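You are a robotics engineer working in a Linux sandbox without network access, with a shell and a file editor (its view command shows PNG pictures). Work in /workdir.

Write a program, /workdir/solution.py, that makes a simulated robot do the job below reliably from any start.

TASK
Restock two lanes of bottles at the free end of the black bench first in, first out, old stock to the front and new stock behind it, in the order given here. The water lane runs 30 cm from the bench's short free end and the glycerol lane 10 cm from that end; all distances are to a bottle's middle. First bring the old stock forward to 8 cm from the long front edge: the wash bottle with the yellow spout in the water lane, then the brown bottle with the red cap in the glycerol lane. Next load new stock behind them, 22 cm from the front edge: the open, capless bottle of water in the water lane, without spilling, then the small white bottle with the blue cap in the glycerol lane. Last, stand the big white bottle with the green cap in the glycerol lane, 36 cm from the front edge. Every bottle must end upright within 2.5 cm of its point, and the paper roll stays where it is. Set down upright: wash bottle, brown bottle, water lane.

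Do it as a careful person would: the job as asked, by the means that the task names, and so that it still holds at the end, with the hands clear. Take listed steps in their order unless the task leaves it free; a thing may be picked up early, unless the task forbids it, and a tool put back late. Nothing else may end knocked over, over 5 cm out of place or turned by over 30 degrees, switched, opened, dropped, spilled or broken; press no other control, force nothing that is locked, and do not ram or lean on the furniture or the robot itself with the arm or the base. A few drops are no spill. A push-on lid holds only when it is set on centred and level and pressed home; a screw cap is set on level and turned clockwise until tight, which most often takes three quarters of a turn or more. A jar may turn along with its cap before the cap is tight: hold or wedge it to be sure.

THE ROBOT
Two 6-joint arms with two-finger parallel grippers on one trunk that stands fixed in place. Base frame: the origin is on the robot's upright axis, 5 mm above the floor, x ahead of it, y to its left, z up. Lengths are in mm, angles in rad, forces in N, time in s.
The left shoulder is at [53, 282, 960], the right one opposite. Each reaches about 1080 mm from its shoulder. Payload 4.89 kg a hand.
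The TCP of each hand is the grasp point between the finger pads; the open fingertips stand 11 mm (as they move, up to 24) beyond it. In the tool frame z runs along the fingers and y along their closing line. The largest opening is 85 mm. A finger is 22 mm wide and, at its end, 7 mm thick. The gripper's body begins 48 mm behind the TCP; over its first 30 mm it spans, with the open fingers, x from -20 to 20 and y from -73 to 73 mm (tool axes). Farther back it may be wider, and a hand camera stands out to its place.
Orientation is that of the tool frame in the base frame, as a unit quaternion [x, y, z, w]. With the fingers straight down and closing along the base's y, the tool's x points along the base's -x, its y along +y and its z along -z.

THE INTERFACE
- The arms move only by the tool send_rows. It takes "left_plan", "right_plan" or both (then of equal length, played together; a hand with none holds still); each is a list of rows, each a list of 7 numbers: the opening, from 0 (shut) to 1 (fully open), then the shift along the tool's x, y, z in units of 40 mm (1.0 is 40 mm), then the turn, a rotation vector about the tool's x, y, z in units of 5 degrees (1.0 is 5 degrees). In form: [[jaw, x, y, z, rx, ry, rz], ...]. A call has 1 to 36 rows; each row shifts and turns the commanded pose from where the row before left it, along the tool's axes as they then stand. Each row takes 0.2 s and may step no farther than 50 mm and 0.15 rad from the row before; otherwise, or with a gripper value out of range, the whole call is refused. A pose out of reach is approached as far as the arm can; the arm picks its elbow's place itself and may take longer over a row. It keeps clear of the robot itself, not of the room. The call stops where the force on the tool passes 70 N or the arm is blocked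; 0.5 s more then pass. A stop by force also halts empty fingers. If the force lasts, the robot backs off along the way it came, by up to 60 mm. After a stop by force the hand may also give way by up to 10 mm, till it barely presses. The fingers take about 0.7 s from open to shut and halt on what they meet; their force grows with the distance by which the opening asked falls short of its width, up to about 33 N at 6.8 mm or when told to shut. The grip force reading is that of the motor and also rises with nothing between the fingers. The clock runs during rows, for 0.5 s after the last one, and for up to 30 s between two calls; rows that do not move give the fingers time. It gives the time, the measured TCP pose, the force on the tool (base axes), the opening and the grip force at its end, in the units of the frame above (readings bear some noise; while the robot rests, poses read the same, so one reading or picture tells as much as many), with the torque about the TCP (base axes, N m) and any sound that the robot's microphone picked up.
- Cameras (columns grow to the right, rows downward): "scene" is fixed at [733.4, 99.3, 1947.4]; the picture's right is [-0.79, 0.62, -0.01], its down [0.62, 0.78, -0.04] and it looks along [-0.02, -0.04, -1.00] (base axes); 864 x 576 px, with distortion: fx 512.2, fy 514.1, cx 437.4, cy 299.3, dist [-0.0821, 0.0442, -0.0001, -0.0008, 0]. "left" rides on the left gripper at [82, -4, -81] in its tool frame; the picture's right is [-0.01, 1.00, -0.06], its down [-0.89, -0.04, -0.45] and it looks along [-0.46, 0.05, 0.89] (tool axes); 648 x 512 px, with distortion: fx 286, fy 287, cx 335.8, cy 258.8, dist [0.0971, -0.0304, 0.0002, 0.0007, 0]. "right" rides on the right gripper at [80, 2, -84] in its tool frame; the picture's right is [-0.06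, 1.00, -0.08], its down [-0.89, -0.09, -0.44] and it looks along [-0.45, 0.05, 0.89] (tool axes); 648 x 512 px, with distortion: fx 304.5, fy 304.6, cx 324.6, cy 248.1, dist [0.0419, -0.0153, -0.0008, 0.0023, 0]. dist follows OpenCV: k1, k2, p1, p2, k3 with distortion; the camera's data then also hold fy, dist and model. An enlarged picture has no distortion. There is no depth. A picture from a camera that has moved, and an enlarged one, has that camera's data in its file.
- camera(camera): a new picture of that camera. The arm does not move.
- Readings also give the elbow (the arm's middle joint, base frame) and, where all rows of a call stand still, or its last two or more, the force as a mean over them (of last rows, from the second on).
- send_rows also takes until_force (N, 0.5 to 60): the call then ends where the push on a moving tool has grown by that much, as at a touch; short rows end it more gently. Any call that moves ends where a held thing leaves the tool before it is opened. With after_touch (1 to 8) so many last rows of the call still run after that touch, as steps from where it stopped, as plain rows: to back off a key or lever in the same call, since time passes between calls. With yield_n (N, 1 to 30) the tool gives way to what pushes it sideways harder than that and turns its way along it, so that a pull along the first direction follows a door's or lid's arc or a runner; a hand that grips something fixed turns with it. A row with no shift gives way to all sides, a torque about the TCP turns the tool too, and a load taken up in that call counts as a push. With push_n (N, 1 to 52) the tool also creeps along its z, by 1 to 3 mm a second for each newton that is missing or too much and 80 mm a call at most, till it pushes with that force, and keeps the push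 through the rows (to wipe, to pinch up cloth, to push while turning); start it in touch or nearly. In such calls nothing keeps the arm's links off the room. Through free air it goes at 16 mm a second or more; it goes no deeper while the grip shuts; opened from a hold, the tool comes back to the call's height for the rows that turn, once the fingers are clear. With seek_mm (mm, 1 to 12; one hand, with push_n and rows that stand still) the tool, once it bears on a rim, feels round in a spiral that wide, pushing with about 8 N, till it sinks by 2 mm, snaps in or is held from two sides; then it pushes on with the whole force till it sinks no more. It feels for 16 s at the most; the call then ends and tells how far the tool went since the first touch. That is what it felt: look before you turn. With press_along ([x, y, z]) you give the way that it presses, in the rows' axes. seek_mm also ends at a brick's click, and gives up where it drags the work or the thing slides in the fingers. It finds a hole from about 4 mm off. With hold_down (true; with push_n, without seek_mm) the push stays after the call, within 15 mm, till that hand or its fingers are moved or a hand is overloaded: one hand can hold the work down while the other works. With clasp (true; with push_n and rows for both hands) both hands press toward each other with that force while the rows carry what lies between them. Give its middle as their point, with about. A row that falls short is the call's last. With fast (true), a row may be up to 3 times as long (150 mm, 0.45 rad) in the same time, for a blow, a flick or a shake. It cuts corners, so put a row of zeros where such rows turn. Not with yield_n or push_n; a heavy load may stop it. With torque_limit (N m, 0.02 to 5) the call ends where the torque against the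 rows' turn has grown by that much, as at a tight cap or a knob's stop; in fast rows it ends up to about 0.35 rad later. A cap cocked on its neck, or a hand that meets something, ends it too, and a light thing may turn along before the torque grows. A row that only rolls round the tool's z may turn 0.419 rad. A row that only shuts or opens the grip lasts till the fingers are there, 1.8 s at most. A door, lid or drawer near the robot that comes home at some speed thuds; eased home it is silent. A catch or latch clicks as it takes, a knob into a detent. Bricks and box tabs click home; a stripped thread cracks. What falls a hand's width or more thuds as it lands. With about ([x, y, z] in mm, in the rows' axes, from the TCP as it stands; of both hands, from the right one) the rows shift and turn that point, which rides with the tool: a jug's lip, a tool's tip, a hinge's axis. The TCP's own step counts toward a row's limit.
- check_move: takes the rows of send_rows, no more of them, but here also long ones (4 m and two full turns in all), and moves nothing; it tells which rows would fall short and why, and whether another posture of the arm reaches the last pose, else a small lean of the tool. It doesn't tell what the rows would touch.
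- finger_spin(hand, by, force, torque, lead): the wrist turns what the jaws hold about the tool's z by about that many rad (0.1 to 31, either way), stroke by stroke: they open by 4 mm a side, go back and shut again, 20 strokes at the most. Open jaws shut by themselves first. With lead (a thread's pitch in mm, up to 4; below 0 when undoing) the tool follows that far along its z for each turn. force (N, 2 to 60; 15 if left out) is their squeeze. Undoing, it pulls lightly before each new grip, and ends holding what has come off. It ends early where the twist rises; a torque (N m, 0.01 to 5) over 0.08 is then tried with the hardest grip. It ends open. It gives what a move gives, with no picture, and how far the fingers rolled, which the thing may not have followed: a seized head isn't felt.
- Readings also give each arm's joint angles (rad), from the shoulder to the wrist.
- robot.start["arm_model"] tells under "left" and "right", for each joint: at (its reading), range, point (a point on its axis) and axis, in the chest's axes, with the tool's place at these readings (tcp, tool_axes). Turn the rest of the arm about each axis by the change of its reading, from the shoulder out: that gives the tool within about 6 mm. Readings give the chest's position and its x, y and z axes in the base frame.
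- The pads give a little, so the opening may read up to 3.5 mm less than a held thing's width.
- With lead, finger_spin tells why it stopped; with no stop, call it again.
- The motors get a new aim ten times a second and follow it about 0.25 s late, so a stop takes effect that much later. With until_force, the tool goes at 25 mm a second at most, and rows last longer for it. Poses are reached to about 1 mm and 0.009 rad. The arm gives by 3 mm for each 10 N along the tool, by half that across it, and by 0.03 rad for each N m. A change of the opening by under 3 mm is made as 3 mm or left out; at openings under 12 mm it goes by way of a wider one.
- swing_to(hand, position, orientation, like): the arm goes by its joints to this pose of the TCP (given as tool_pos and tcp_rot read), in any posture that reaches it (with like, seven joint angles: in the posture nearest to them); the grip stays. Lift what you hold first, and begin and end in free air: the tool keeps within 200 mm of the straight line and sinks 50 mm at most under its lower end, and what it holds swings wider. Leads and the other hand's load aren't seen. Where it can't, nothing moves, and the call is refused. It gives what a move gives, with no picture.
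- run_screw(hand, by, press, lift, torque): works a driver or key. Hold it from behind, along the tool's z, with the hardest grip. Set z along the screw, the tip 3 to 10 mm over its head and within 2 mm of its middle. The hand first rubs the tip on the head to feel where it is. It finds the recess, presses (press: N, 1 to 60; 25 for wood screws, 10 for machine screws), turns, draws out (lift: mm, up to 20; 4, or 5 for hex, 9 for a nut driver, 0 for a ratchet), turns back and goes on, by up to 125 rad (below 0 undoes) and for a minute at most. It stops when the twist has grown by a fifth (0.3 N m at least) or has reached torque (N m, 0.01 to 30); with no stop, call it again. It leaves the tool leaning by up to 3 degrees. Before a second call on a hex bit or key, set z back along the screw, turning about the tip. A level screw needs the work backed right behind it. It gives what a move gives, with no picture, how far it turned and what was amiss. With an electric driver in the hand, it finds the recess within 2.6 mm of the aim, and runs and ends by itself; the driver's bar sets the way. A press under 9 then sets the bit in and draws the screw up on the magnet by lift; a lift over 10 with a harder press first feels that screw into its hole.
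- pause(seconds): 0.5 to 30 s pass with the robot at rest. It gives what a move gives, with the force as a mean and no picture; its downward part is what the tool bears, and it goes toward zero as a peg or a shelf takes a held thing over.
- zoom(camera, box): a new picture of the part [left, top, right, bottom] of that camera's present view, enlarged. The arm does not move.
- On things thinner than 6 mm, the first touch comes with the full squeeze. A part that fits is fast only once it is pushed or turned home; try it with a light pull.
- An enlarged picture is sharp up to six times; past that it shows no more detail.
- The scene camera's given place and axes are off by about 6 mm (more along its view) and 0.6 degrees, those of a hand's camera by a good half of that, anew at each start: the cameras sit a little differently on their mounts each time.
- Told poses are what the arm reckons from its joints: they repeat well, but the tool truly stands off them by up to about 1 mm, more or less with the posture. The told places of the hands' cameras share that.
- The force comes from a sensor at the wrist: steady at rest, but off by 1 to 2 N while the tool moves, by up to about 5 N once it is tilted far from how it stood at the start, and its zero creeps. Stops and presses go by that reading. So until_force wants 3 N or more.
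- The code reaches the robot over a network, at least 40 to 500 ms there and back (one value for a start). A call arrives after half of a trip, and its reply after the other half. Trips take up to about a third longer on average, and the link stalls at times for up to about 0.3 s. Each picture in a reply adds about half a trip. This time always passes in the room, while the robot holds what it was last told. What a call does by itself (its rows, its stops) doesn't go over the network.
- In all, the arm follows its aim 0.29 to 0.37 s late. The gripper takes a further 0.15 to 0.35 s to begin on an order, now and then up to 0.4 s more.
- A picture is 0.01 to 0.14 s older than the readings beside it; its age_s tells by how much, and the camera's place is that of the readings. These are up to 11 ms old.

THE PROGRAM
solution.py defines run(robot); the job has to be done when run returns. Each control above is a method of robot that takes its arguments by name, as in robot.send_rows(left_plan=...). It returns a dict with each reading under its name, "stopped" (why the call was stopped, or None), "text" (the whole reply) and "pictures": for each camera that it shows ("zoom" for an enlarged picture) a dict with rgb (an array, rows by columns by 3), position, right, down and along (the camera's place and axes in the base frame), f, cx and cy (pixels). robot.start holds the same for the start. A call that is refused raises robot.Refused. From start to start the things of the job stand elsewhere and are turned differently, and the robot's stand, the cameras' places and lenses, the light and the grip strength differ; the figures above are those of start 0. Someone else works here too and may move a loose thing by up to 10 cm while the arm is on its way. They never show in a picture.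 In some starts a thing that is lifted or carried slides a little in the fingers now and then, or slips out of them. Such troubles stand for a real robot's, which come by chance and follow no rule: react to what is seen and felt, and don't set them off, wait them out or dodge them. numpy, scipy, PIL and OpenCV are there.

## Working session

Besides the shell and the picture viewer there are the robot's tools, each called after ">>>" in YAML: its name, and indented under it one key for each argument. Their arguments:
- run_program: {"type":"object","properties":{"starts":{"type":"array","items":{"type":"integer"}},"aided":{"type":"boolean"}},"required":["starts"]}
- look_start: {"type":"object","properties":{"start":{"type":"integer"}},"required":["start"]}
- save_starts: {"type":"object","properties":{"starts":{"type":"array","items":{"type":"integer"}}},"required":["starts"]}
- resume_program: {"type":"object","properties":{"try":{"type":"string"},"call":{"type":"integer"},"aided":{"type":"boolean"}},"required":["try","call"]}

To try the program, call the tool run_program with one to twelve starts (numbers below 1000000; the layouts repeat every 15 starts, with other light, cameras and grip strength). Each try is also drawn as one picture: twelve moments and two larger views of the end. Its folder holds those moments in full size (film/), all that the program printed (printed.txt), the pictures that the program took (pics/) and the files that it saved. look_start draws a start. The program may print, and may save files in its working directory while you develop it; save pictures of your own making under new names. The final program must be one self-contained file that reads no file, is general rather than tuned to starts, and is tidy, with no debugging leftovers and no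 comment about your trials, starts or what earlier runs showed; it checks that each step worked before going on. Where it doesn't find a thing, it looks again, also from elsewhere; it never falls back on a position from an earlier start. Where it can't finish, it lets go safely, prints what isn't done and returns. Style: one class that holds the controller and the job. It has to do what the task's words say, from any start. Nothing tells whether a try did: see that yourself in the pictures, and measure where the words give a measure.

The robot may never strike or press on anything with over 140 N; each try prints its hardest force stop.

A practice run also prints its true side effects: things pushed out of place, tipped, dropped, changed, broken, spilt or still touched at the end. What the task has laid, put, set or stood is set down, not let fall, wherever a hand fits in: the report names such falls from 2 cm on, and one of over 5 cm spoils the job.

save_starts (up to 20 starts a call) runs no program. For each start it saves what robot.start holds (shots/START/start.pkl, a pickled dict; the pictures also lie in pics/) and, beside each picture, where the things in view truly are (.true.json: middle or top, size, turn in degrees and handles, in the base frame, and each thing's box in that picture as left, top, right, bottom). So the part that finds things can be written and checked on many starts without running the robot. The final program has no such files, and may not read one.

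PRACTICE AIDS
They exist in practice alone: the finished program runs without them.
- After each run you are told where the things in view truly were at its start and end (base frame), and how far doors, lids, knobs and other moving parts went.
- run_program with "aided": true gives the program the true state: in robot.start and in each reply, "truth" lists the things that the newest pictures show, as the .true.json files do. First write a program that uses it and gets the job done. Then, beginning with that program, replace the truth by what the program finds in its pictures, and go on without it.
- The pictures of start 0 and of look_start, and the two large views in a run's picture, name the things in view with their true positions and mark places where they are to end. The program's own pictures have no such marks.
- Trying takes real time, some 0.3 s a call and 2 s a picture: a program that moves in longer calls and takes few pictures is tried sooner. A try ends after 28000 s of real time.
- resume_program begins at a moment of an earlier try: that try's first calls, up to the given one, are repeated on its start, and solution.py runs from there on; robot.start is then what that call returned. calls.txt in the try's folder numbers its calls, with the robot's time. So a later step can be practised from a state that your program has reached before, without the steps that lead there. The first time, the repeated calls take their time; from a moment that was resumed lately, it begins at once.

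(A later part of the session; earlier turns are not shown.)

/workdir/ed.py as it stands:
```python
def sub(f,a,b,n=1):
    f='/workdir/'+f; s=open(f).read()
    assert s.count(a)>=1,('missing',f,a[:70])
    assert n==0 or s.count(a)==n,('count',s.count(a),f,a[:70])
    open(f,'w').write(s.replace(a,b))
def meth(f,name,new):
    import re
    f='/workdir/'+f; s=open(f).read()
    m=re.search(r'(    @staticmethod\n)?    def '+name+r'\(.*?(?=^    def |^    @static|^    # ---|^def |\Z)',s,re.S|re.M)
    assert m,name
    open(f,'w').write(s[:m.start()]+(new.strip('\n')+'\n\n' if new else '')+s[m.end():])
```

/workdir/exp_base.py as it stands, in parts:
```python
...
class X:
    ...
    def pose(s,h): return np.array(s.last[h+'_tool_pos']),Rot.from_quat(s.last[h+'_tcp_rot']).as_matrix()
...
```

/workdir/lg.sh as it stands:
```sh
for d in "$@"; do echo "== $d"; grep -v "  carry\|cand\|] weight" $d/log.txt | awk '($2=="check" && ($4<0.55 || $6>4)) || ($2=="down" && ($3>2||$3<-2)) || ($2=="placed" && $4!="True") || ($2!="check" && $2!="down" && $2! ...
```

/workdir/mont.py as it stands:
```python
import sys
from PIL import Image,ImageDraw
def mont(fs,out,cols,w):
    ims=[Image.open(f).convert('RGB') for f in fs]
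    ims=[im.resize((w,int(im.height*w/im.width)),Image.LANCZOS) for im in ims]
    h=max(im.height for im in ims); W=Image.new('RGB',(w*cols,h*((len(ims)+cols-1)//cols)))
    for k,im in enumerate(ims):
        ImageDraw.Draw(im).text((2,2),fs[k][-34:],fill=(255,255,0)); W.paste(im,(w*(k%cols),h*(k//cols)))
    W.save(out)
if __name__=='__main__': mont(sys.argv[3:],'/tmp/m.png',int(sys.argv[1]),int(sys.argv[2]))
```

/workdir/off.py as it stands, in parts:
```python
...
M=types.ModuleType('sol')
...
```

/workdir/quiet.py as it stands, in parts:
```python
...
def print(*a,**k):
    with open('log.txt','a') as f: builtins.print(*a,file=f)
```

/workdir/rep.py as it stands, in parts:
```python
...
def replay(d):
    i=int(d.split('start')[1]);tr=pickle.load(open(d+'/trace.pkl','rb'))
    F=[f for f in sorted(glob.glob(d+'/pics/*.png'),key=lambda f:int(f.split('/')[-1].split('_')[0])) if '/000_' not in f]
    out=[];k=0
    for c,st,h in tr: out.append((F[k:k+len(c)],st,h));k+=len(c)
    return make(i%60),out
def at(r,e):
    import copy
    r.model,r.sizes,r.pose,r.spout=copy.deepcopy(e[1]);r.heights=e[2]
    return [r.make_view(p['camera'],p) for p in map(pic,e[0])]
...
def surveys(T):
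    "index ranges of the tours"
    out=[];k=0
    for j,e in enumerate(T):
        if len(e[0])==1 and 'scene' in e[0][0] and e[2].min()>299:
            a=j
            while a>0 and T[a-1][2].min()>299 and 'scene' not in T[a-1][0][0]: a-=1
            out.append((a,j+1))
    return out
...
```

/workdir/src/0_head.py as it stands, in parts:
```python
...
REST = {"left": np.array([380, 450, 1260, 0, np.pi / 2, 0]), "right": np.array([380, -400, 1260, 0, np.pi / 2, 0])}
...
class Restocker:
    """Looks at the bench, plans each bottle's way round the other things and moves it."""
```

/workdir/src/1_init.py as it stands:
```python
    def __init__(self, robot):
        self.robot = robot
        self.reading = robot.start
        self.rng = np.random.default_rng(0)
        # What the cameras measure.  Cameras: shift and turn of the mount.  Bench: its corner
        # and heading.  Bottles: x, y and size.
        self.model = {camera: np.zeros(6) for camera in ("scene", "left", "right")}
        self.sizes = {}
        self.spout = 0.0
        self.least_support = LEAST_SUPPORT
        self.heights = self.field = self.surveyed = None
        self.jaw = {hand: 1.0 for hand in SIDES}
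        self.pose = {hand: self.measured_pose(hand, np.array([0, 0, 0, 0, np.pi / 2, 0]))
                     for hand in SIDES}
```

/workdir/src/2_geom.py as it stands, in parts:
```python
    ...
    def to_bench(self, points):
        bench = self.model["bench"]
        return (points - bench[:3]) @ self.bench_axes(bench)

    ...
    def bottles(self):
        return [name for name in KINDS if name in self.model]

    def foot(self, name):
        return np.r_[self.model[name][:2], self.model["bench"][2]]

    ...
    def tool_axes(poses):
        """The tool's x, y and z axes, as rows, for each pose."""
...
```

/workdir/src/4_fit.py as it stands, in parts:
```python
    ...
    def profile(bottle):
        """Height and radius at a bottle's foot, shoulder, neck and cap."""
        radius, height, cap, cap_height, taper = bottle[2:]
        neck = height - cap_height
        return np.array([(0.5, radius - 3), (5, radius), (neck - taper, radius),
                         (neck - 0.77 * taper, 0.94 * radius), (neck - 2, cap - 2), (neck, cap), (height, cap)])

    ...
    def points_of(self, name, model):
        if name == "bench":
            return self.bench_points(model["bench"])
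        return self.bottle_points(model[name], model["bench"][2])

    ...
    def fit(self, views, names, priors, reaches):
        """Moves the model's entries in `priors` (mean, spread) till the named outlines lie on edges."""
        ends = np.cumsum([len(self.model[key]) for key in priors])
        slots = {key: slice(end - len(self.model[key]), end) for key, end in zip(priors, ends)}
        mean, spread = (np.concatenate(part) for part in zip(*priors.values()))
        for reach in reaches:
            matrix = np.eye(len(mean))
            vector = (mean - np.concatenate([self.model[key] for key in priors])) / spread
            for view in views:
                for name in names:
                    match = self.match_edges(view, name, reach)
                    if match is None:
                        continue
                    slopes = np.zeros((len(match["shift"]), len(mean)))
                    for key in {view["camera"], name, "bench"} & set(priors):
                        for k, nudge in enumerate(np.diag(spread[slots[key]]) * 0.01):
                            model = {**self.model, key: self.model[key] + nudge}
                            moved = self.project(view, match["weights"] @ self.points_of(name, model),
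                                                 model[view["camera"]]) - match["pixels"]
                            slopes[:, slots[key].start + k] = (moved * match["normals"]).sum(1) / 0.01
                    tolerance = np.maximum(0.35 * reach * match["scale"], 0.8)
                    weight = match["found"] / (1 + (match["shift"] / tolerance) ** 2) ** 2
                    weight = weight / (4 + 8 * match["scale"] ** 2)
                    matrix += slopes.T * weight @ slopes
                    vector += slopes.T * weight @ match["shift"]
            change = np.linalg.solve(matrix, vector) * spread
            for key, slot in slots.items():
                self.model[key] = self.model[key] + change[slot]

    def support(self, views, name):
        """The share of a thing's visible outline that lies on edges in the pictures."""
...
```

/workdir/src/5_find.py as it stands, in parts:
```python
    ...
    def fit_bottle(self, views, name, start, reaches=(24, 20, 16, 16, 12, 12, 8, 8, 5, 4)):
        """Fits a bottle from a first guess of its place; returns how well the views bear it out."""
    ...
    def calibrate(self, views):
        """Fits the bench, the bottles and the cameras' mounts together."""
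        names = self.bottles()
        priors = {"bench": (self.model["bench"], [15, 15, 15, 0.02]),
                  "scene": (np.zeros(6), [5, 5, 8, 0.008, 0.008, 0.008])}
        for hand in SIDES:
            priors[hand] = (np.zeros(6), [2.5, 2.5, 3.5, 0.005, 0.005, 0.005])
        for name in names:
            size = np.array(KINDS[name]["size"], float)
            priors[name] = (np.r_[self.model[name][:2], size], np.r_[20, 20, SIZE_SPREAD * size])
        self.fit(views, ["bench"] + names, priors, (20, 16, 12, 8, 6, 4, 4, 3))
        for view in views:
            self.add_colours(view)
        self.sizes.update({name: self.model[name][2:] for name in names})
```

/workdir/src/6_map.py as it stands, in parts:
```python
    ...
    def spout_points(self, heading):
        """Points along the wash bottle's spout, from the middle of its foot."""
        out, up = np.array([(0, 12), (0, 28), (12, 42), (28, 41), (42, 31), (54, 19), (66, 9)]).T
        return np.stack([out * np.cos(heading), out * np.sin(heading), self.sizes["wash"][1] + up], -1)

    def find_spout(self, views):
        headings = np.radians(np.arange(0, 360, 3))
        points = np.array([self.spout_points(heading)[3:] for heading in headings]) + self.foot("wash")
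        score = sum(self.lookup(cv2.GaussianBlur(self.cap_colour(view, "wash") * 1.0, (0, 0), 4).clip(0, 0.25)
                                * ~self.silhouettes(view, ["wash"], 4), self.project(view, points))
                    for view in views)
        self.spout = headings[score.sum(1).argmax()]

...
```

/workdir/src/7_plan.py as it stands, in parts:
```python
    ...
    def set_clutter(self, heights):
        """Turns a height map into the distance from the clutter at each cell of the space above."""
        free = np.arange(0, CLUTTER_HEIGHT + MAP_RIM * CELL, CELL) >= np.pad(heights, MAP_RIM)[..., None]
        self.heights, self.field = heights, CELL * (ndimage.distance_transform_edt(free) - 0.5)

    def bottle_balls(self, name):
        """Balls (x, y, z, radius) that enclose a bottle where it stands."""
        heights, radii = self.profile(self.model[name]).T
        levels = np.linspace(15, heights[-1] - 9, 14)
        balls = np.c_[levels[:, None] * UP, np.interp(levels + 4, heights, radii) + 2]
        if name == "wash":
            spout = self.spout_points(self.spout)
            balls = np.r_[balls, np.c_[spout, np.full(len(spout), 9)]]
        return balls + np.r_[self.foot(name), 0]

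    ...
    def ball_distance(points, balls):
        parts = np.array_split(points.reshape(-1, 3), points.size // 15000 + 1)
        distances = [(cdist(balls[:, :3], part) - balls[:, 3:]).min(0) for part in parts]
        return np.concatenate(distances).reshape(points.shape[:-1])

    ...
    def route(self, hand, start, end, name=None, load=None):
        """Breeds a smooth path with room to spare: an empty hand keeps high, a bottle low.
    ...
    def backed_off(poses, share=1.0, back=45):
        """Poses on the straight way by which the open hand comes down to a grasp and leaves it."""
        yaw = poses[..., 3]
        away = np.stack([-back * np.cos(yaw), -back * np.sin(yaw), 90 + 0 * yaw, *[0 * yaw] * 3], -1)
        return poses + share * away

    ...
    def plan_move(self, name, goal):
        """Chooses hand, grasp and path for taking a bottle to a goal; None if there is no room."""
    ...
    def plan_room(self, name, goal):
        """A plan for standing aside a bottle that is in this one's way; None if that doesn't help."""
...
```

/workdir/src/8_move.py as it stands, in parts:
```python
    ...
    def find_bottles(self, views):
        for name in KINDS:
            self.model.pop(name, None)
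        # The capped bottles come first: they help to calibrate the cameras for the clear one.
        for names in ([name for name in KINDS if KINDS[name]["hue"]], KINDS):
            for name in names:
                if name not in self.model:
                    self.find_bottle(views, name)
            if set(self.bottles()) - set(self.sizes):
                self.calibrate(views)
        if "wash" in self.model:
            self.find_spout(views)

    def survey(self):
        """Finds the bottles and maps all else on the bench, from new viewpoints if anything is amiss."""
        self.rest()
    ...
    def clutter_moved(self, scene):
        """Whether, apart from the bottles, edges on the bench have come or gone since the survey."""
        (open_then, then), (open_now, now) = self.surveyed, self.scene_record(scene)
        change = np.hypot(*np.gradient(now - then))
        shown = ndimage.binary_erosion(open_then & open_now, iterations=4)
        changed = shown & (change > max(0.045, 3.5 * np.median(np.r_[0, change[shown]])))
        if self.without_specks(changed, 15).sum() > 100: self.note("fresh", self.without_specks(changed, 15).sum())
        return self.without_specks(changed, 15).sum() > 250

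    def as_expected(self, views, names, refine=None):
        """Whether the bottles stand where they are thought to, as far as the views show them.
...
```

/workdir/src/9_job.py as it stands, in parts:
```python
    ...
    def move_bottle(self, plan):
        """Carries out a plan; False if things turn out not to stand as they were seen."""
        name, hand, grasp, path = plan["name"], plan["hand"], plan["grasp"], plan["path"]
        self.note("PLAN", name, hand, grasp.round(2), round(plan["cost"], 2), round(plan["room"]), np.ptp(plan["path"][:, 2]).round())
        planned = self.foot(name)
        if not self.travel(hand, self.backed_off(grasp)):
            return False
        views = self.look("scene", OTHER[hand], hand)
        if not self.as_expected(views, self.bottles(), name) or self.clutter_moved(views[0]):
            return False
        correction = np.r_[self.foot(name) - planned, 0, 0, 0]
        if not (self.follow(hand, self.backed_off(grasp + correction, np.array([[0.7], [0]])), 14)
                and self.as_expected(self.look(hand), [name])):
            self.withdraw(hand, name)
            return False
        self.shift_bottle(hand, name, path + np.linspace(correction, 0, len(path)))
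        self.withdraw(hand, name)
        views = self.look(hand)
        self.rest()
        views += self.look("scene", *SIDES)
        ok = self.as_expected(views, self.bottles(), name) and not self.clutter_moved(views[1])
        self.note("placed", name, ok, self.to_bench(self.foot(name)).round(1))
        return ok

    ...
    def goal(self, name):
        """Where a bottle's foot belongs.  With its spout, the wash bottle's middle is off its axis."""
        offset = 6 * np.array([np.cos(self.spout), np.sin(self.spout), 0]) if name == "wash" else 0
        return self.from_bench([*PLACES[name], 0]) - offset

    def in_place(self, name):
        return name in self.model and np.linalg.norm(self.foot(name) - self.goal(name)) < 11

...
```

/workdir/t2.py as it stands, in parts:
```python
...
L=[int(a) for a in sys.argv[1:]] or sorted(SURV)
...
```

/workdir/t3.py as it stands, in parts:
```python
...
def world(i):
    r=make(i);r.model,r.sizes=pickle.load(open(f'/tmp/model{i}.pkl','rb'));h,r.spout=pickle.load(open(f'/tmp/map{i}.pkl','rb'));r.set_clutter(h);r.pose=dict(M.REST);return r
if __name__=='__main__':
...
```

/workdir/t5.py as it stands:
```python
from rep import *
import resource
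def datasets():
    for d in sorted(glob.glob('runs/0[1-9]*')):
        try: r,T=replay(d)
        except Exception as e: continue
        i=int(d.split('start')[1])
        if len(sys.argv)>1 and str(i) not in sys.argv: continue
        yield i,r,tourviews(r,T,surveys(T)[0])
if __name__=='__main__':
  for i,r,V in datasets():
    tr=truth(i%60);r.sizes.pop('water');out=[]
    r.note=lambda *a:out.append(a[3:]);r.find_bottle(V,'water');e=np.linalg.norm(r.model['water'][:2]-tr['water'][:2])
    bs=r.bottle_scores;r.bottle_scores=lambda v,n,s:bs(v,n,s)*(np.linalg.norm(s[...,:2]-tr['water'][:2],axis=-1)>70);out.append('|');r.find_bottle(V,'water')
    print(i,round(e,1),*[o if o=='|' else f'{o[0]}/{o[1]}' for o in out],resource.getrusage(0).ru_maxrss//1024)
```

```bash
cd /workdir; sed -i 's/cand\\|weight/cand\\|\] weight/' lg.sh; sh lg.sh runs/012_*
```

```text
== runs/012_start61
[115] survey 0.92 wash [501. 392.] 0.87 brown [ 72. 512.] 0.94 small [213. 472.] 0.98 big [422. 517.] 0.98 water [455. 246.] 0.91
== runs/012_start62
[114] survey 0.83 wash [490. 401.] 0.81 brown [ 55. 570.] 0.90 small [203. 493.] 0.98 big [412. 540.] 0.97 water [436. 258.] 0.88
[307] STOP right stopped in row 10 (right hand): the force on the tool changed by as mu [ 9.73  4.94 -0.05  0.01 -0.    0.01] [-0.3, -0.5, 0.8]
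[307] ABORT 48.3 [-0.3, -0.5, 0.8] 2.3
[310] down 15.7
[423] STOP right stopped in row 9 (right hand): the force on the tool changed by as muc [14.24  3.94 -0.21 -0.01  0.    0.01] [-0.6, -0.1, -15.1]
[423] ABORT 35.2 [-0.6, -0.1, -15.1] 7.3999999999999995
[426] down 6.8
[436]    check big 0.46 0.92 4.6 [49, 67, 3, 21]
[454] NO LIFT True 0.0 [-0.7, 4.9, 13.1] -0.9
[460] STOP right None [ 1.28 -0.77 -8.6  -0.01  0.02 -0.01] [-0.4, 0.8, -0.3]
[464]    check big 0.16 0.93 9.1 [65, 67, 3, 21]
[464] placed big False [192.4 401.    0. ]
[561] survey 0.82 wash [295.  79.] 0.62 brown [100.  79.] 0.80 small [ 99. 221.] 0.95 big [183. 400.] 0.97 water [309. 223.] 0.91
[583] NO LIFT True 0.0 [0.0, -3.8, 12.6] -0.8
[588] STOP right None [ 1.13  1.86 -8.5   0.01  0.01  0.01] [-0.4, 0.8, -0.1]
[593]    check big 0.31 0.93 4.7 [66, 67, 2, 19]
== runs/012_start64
[101] survey 0.95 wash [485. 419.] 0.86 brown [ 39. 520.] 0.91 small [212. 461.] 0.98 big [374. 506.] 0.98 water [416. 263.] 0.92
[176] down 3.3
[318] STOP right stopped in row 11 (right hand): the force on the tool changed by as mu [13.6  -5.96  1.52 -0.01 -0.01 -0.  ] [-0.2, 1.1, 0.4]
[318] ABORT 36.5 [-0.2, 1.1, 0.4] 1.5999999999999996
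== runs/012_start68
[104] survey 0.92 wash [518. 221.] 0.76 brown [ 85. 380.] 0.90 small [269. 325.] 0.98 big [413. 343.] 0.98 water [481. 119.] 0.87
[121] fresh 195
[181] fresh 127
[221] down 2.6
[237] fresh 132
[293]    check wash 0.38 0.4 1.5 [0, 32, 0]
[390] survey 0.89 wash [294.  79.] 0.52 brown [101.  78.] 0.80 small [269. 325.] 0.98 big [413. 343.] 0.97 water [301. 221.] 0.86
[403]    check wash 0.29 0.4 1.6 [0, 30, 0]
[506]    check wash 0.53 0.53 0.2 [61, 70, 62, 34]
== runs/012_start70
[101] survey 0.88 wash [586. 322.] 0.93 brown [ 93. 431.] 0.92 small [313. 373.] 0.98 big [467. 401.] 0.97 water [539. 115.] 0.89
[296] down 5.3
[430] fresh 235
== runs/012_start72
[121] survey 0.92 wash [539. 250.] 0.82 brown [131. 403.] 0.93 small [285. 337.] 0.98 big [497. 387.] 0.97 water [513.  58.] 0.86
[207]    check water 0.49 0.55 0.8 [31, 17, 0]
[226] STOP left stopped in row 12 (left hand): the force on the tool changed by as muc [ 3.17 -3.05  2.6   0.01 -0.01  0.01] [-0.3, 0.5, -0.4]
[226] ABORT 35.9 [-0.3, 0.5, -0.4] 9.05
[229] down 16.7
[243]    check water 0.54 0.54 0.6 [0, 32, 0, 17]
[253]    check water 0.46 0.51 0.6 [31, 10, 0]
[268] NO LIFT True 34.4 [0.6, -0.2, 3.0] 0.2
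[283]    check water 0.51 0.54 0.6 [0, 32, 0, 17]
[293]    check water 0.5 0.55 0.7 [31, 10, 0]
[340] down 2.7
[352]    check water 0.53 0.57 0.6 [0, 31, 0, 17]
[372]    check wash 0.54 0.54 0.6 [46, 62, 0]
[461] STOP right stopped in row 12 (right hand): the force on the tool changed by as mu [13.9  15.36  1.82 -0.04 -0.   -0.01] [0.2, -2.0, 2.1]
[461] ABORT 35.9 [0.2, -2.0, 2.1] 4.199999999999999
[464] down 17.2
[484]    check wash 0.5 0.56 0.8 [62, 62, 44]
```

```bash
cd /workdir && awk '$2>443 && $2<462' runs/012_start62/calls.txt | tr '\n' ';'; grep -A6 "^\[436\] PLAN" runs/012_start62/log.txt | grep -v check;  grep "^\[45[0-9]\]\|^\[58[0-9]\]" runs/012_start62/log.txt; grep -h "  carry" runs/012_start72/log.txt | tail -9 | cut -c1-120
cat > solution.py <<'E'
def run(robot):
    def rep(r): print(r['clock'],r['right_tool_pos'],r['right_wrist_force'],r['right_finger_gap'],r['right_grasp_force'],r['stopped'])
    rep(robot.pause(seconds=.5)); robot.camera(camera='right'); robot.camera(camera='scene')
    rep(robot.send_rows(right_plan=[[1,0,0,0,0,0,0]]*2)); robot.camera(camera='right'); rep(robot.pause(seconds=1))
E
```

```text
248 443.1 s camera;249 443.3 s camera;250 443.5 s camera;251 446.6 s send_rows;252 447.7 s pause;253 447.8 s camera;254 449.0 s pause;255 451.0 s send_rows;256 452.6 s send_rows;257 453.8 s pause;258 456.7 s send_rows;259 459.5 s send_rows;260 460.7 s pause;261 460.8 s camera;[436] PLAN big right [ 745.01 -228.3  1122.45    0.13    1.08    0.  ] 0.02 45 0.0
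[454] weight -12.2 0.0 [0.09, -0.06, 0.02]
[454] NO LIFT True 0.0 [-0.7, 4.9, 13.1] -0.9
[583] weight -11.8 0.0 [-0.23, -0.12, 0.07]
[583] NO LIFT True 0.0 [0.0, -3.8, 12.6] -0.8
[588] STOP right None [ 1.13  1.86 -8.5   0.01  0.01  0.01] [-0.4, 0.8, -0.1]
[567]   carry 35.5 [-0.7, 0.2, -28.9] [-0.12, 0.23, 0.01] [ 0.29 -0.29 -0.62 -0.   -0.   -0.  ]
[571]   carry 35.5 [-0.2, -0.4, -28.9] [-0.08, 0.29, 0.07] [-0.09  0.24  0.18  0.    0.    0.  ]
[576]   carry 35.5 [-0.2, 0.2, -28.7] [-0.12, 0.31, 0.01] [ 0.48 -0.1  -0.02  0.    0.   -0.  ]
[580]   carry 35.5 [-0.8, -0.1, -28.9] [-0.07, 0.22, 0.02] [-0.78  0.28 -0.12  0.    0.    0.  ]
[586]   carry 35.5 [-0.3, -0.1, -29.1] [-0.07, 0.3, 0.05] [ 0.12  0.17 -0.92 -0.   -0.   -0.  ]
[590]   carry 35.5 [-0.5, -0.4, -28.7] [-0.03, 0.28, 0.05] [ 0.53 -0.01 -0.02 -0.   -0.   -0.  ]
[594]   carry 35.5 [-0.7, -0.3, -29.0] [-0.08, 0.23, 0.03] [ 0.08 -0.03 -0.02  0.   -0.    0.  ]
[598]   carry 35.5 [-0.4, 0.1, -29.3] [-0.06, 0.23, 0.0] [-0.52 -0.24 -0.02  0.    0.    0.  ]
[602]   carry 35.5 [-0.5, -0.2, -28.9] [-0.05, 0.25, 0.04] [ 0.82 -0.06  0.18 -0.    0.    0.  ]
```

>>> resume_program:
  try: "012_start62"
  call: 257

```text
start 62: the program ran to its end; ended at 460 s after 6 calls; force stops 0; side effects: none; picture: runs/013_start62/film.png
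truly, at the start (base frame, mm): wash bottle middle [976.0, -8.0, 977.0], turned -147.0 degrees; wash worktop top [1095.0, 186.0, 879.0], turned -135.0 degrees; glycerol bottle middle [773.0, -439.0, 974.0], turned 64.0 degrees; water bottle middle [826.0, 49.0, 969.0], turned 80.0 degrees; glycerol bottle middle [825.0, -282.0, 954.0], turned 1.0 degrees; glycerol bottle middle [1007.0, -169.0, 999.0], turned -148.0 degrees; empty jar middle [772.0, 233.0, 949.0], turned -9.0 degrees
truly, at the end (base frame, mm): wash bottle middle [609.0, 87.0, 977.0], turned -133.0 degrees; wash worktop top [1095.0, 186.0, 879.0], turned -135.0 degrees; glycerol bottle middle [462.0, -59.0, 974.0], turned 103.0 degrees; water bottle middle [711.0, -15.0, 969.0], turned 80.0 degrees; glycerol bottle middle [560.0, -161.0, 954.0], turned 22.0 degrees; glycerol bottle middle [747.0, -230.0, 999.0], turned -155.0 degrees
454.9 [745.1, -227.2, 1147.0] [-0.8, 4.5, 13.3] 0.0 39.8 None
458.1 [745.5, -227.4, 1147.0] [0.1, 0.3, 0.4] 85.1 0.1 None
459.9 [745.5, -227.4, 1147.0] [0.2, 0.3, 0.6] 85.1 0.1 None
```

```bash
cd /workdir; ls runs/013*/pics/*.png; python3 mont.py 3 600 $(ls runs/013*/pics/*.png | tail -3)
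```

```text
runs/013_start62/pics/301_right.png
runs/013_start62/pics/302_scene.png
runs/013_start62/pics/304_right.png
```

View /tmp/m.png

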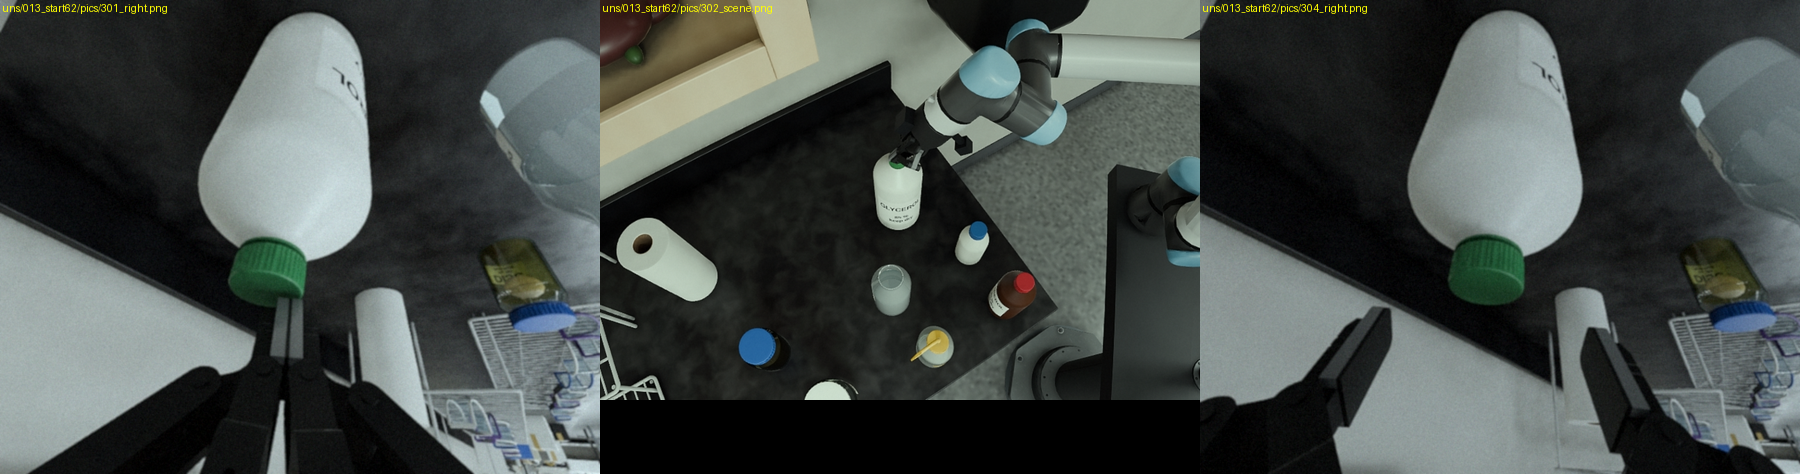

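```bash
cd /workdir && python3 - <<'E'
from t5 import *
bp=M.Restocker.bottle_points
def bp2(self,b,floor):
    P=bp(self,b[:7],floor)
    if len(b)>7:
        P=P.reshape(7,36,3).copy();a=np.linspace(0,2*np.pi,36,endpoint=False);d=b[7]*np.cos(2*(a-self.spout))+b[8]*np.sin(2*(a-self.spout))
        P[:4,:,0]+=d*np.cos(a);P[:4,:,1]+=d*np.sin(a)
    return P.reshape(-1,3)
M.Restocker.bottle_points=bp2
for i,r,V in datasets():
    s0=r.support(V,'wash');m=r.model['wash']=np.r_[r.model['wash'],0,0]
    r.fit(V,['wash'],{'wash':(m,[20,20,2,8,1,1,6,4,4])},(8,6,5,4,4,3))
    print(i,round(s0,2),round(r.support(V,'wash'),2),(r.model['wash']-np.r_[m[:2],[0]*7]).round(1))
E
```

```text
60 0.92 0.94 [  0.2   0.2  39.6 161.9  22.2  19.4  38.3   0.7  -0. ]
63 0.92 0.94 [  0.1  -0.2  38.1 169.   21.9  19.7  40.6  -0.7  -0.2]
69 0.92 0.93 [  0.1  -0.1  34.9 164.1  20.1  19.2  39.3  -0.4  -0.4]
62 0.79 0.89 [  0.1  -0.3  36.6 153.6  20.7  18.6  37.3  -1.7  -0.4]
64 0.87 0.94 [  0.6  -0.4  37.4 162.6  21.4  19.3  39.4  -2.   -0.6]
65 0.92 0.91 [  0.   -0.1  34.8 170.4  20.   19.7  41.   -0.6  -0. ]
66 0.82 0.89 [ -0.5  -0.3  36.1 172.   20.7  19.6  41.9  -1.5  -0.1]
67 0.87 0.94 [  0.   -0.5  37.8 151.7  21.3  18.5  36.6  -1.7  -0.2]
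68 0.76 0.86 [ -0.7  -0.7  37.8 160.6  21.4  18.9  39.4  -1.9  -0.1]
71 0.94 0.94 [ -0.1  -0.1  35.7 163.7  20.3  19.   39.6  -0.5  -0. ]
72 0.83 0.91 [ -0.7  -0.6  37.1 170.1  21.   19.4  42.2  -1.9  -0.2]
73 0.84 0.92 [  0.7   0.5  36.4 156.9  20.2  19.3  36.6   2.1   0.2]
74 0.92 0.92 [  0.1   0.   35.  160.6  19.8  18.8  39.1   0.3  -0.1]Traceback (most recent call last):
  File "<stdin>", line 10, in <module>
  File "/workdir/t5.py", line 9, in datasets
    yield i,r,tourviews(r,T,surveys(T)[0])
                            ~~~~~~~~~~^^^
IndexError: list index out of range
```

```bash
cd /workdir && python3 - <<'E'
from ed import *
meth('src/4_fit.py','bottle_points','''
    def bottle_points(self, bottle, floor, oval):
        """Rings of points on a bottle: five round the body, then two round the cap or neck."""
        x, y, rings = *bottle[:2], self.profile(bottle)
        angle = np.linspace(0, 2 * np.pi, 36, endpoint=False)
        heights, radii = rings[:, :1] + 0 * angle, rings[:, 1:] + 0 * angle
        radii[:4] += oval * np.cos(2 * (angle - self.spout))
        return np.stack([x + radii * np.cos(angle), y + radii * np.sin(angle), floor + heights], -1).reshape(-1, 3)
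''')
sub('src/4_fit.py','self.bottle_points(model[name], model["bench"][2])','self.bottle_points(model[name], model["bench"][2], model["oval"] * (name == "wash"))')
sub('src/4_fit.py','{view["camera"], name, "bench"}','{view["camera"], name, "bench", "oval"}')
sub('src/5_find.py','''                  "scene": (np''','''                  "oval": (np.zeros(1), [2.0]),
                  "scene": (np''')
sub('src/1_init.py','''        # and heading.  Bottles: x, y and size.
        self.model = {camera: np.zeros(6) for camera in ("scene", "left", "right")}
''','''        # and heading.  Bottles: x, y and size.  Oval: how far the wash bottle is out of round.
        self.model = {"scene": np.zeros(6), "left": np.zeros(6), "right": np.zeros(6), "oval": np.zeros(1)}
''')
sub('src/7_plan.py','''            spout = self.spout_points(self.spout)
''','''            balls[:, 3] += abs(self.model["oval"][0]) / 2
            spout = self.spout_points(self.spout)
''')
sub('src/8_move.py','''            if set(self.bottles()) - set(self.sizes):
                self.calibrate(views)
        if "wash" in self.model:
            self.find_spout(views)
''','''            if "wash" in self.model:
                self.find_spout(views)
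            if set(self.bottles()) - set(self.sizes):
                self.calibrate(views)
''')
sub('src/6_map.py','self.sizes["wash"][1]','self.model["wash"][3]')
sub('src/9_job.py','''        ok = self.as_expected(views, self.bottles(), name) and not self.clutter_moved(views[1])
''','''        ok = (self.fit_bottle(views, name, self.foot(name)) > self.least_support
              and self.as_expected(views, self.bottles()) and not self.clutter_moved(views[1]))
''')
sub('src/8_move.py','.sum() > 250','.sum() > 350')
sub('rep.py',"if len(e[0])==1 and 'scene' in e[0][0] and e[2].min()>299:","if 'scene' in e[0][0] and e[2] is not None and e[2].min()>299:")
sub('rep.py',"T[a-1][2].min()>299 and 'scene' not in T[a-1][0][0]","'scene' not in T[a-1][0][0] and T[a-1][2].min()>299")
sub('rep.py',"r.heights=e[2]","r.heights=e[2];r.model.setdefault('oval',np.zeros(1))")
sub('t3.py',"r.set_clutter(h);","r.set_clutter(h);r.model.setdefault('oval',np.zeros(1));")
E
cat > t7.py <<'E'
# planner stress: one or more bottles displaced
from t3 import *
a,b=map(int,sys.argv[1:3]);L=sorted(SURV)
def shove(r,rng,k,far):
    for _ in range(100):
        an=rng.uniform(0,7);p=r.foot(k)+rng.uniform(.4,1)*far*np.array([np.cos(an),np.sin(an),0]);q=r.to_bench(p);R=r.model[k][2]
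        old=r.model[k].copy();r.model[k][:2]=p[:2];B=r.bottle_balls(k)
        ok=q[:2].min()>R+3 and q[1]<620 and all((r.ball_distance(B[:,:3],r.bottle_balls(o))-B[:,3]).min()>5 for o in M.KINDS if o!=k) and (M.ndimage.map_coordinates(r.field,(r.to_bench(B[:,:3])/7+[16,16,0]).T,order=1)-B[:,3]).min()>0
        if ok: return
        r.model[k]=old
for n in range(a,b):
    rng=np.random.default_rng(n);i=L[n%15];r=world(i);who=list(M.KINDS)[rng.choice(5,p=[.4,.15,.15,.15,.15])];shove(r,rng,who,100);out=[];bad=False;t=time.time()
    for go in range(9):
        w=[k for k in M.PLACES if not r.in_place(k)]
        if not w: break
        k=w[0];g=r.goal(k);p=r.plan_move(k,g) or r.plan_room(k,g)
        if p is None: out.append(f'{k} NONE {r.to_bench(r.foot(k))[:2].round()} d={[round(np.linalg.norm((r.foot(k)-M.ARM_BASE*[1,s,1])[:2])) for s in (1,-1)]}');bad=True;break
        h=p['hand'];P=p['path'];m=p['name'];A=r.route(h,M.REST[h],r.backed_off(p['grasp']))[2] if p['cost']>.3 else 99
        off=r.tool_axes(P[0])@(r.foot(m)-P[0,:3]);r.model[m][:2]=(P[-1,:3]+off@r.tool_axes(P[-1]))[:2]
        if m=='wash': r.spout+=P[-1,3]-P[0,3]
        if p['cost']>.8 or m!=k or A<8: out.append(f"{m}{'(aside)' if m!=k else ''} {h[0]}{np.degrees(P[0,4]):.0f} c{p['cost']:.2f} r{p['room']:.0f}/{A:.0f} z{np.ptp(P[:,2]):.0f}")
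    if out: print(n,i,who,*out,f'{time.time()-t:.0f}s',flush=True)
E
export OMP_NUM_THREADS=1 OPENBLAS_NUM_THREADS=1; (timeout 560 python3 t7.py 0 45 > /tmp/a.txt 2>&1 & timeout 560 python3 t7.py 45 90 > /tmp/b.txt 2>&1; wait); cat /tmp/a.txt /tmp/b.txt
```

```text
1 3 brown wash r52 c1.03 r8/44 z36 17s
14 59 big big NONE [572. 494.] d=[1113, 1181] 3s
16 3 small wash r52 c1.03 r8/44 z36 17s
17 9 big wash r35 c1.34 r5/14 z25 13s
27 42 small small(aside) l62 c0.02 r43/99 z0 6s
32 9 wash wash r43 c1.76 r5/22 z29 16s
47 9 big wash r35 c0.98 r8/45 z2 11s
48 13 wash wash l62 c0.86 r8/59 z0 4s
61 3 wash big(aside) r52 c0.10 r29/99 z0 5s
62 9 small wash r35 c1.35 r3/20 z22 16s
77 9 big wash r35 c1.22 r4/33 z27 17s
86 37 small small(aside) r62 c0.07 r25/99 z0 6s
88 50 wash big(aside) l35 c0.20 r16/99 z0 7s
```

```bash
cd /workdir && cat > t8.py <<'E'
from rep import *
from collections import Counter
rng=np.random.default_rng(0);C=Counter();N=Counter()
for d in sorted(glob.glob('runs/012*')+glob.glob('runs/010*')):
    r,T=replay(d);done=set()
    for j,e in enumerate(T[:-1]):
        if len(e[0])!=3 or e[2].min()>299: continue
        h=e[0][2].split('_')[-1][:-4];pose=e[1][2][h]
        if abs(pose[2]-1260)<3 and abs(pose[0]-380)<3: continue
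        V=at(r,e);k=min(r.bottles(),key=lambda n:np.linalg.norm(r.foot(n)[:2]-r.backed_off(pose,-1)[:2]))
        if k in done: continue
        done.add(k);G=at(r,T[j+1]);m=dict(r.model)
        for ls in (.45,.3):
          r.least_support=ls
          for what,views in (('pre',V),('grasp',G),('other',V)):
            for dist in (12,25,60,100):
                n=k if what!='other' else rng.choice([b for b in M.KINDS if b!=k]);a=rng.uniform(0,7);r.model=dict(m);r.model[n]=m[n]+np.r_[dist*np.cos(a),dist*np.sin(a),[0]*5]
                N[what,dist,ls]+=1
                if r.as_expected(views,[n]): C[what,dist,ls]+=1;C[what,str(n)]+=1
print({k:f'{C[k]}/{N[k]}' for k in N});print({k:v for k,v in C.items() if len(k)==2})
E
time python3 t8.py
```

```text
{('pre', 12, 0.45): '0/45', ('pre', 25, 0.45): '0/45', ('pre', 60, 0.45): '0/45', ('pre', 100, 0.45): '1/45', ('grasp', 12, 0.45): '2/45', ('grasp', 25, 0.45): '0/45', ('grasp', 60, 0.45): '1/45', ('grasp', 100, 0.45): '18/45', ('other', 12, 0.45): '2/45', ('other', 25, 0.45): '7/45', ('other', 60, 0.45): '4/45', ('other', 100, 0.45): '7/45', ('pre', 12, 0.3): '17/45', ('pre', 25, 0.3): '0/45', ('pre', 60, 0.3): '0/45', ('pre', 100, 0.3): '0/45', ('grasp', 12, 0.3): '12/45', ('grasp', 25, 0.3): '4/45', ('grasp', 60, 0.3): '1/45', ('grasp', 100, 0.3): '16/45', ('other', 12, 0.3): '14/45', ('other', 25, 0.3): '9/45', ('other', 60, 0.3): '6/45', ('other', 100, 0.3): '5/45'}
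{('other', 'brown'): 18, ('other', 'water'): 10, ('grasp', 'brown'): 13, ('other', 'small'): 14, ('grasp', 'small'): 9, ('other', 'wash'): 9, ('grasp', 'wash'): 7, ('grasp', 'water'): 16, ('other', 'big'): 3, ('pre', 'wash'): 5, ('pre', 'brown'): 5, ('pre', 'water'): 4, ('grasp', 'big'): 9, ('pre', 'big'): 3, ('pre', 'small'): 1}
real	0m28.843s
user	0m28.703s
sys	0m0.424s
```

```bash
cd /workdir && ls && ls src && wc -l src/*.py && cat build.sh dbg.py lg.sh
```

```text
__pycache__
arm.py
build.sh
coarse.py
dbg.py
dev.py
e1.py
e2.py
e3.py
ed.py
exp_base.py
kin.py
lg.sh
mont.py
off.py
pics
quiet.py
rep.py
runs
shots
solution.py
src
start0
t1.py
t2.py
t3.py
t4.py
t5.py
t6.py
t7.py
t8.py
tab.py
0_head.py
1_init.py
2_geom.py
3_views.py
4_fit.py
5_find.py
6_map.py
7_plan.py
8_move.py
9_job.py
   79 src/0_head.py
   15 src/1_init.py
   90 src/2_geom.py
   92 src/3_views.py
  147 src/4_fit.py
  113 src/5_find.py
   80 src/6_map.py
  174 src/7_plan.py
  176 src/8_move.py
  138 src/9_job.py
 1104 total
cd /workdir; cat src/*.py dbg.py > solution.py; python3 -m py_compile solution.py


def _note(self, *a):
    with open('log.txt', 'a') as f: print(f"[{self.reading['clock']:.0f}]", *a, file=f)
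Restocker.note = _note
np.set_printoptions(suppress=True, precision=2, linewidth=200, legacy='1.25')
_look = Restocker.look
def _look2(self, *c):
    import copy
    self.trace = getattr(self, 'trace', []) + [(c, copy.deepcopy((self.model, self.sizes, self.pose, self.spout)), self.heights)]
    return _look(self, *c)
Restocker.look = _look2
_restock = Restocker.restock
def _restock2(self):
    import pickle
    try: _restock(self)
    finally:
        pickle.dump(self.trace, open('trace.pkl', 'wb'))
        import resource
        print('goals', *[self.from_bench([*p, 0])[:2].round().astype(int) for n, p in PLACES.items()], resource.getrusage(0).ru_maxrss // 1024, 'MB')
Restocker.restock = _restock2
for d in "$@"; do echo "== $d"; grep -v "  carry\|cand\|] weight" $d/log.txt | awk '($2=="check" && ($4<0.55 || $6>4)) || ($2=="down" && ($3>2||$3<-2)) || ($2=="placed" && $4!="True") || ($2!="check" && $2!="down" && $2!="placed" && $2!="PLAN")' | cut -c1-170; done
```

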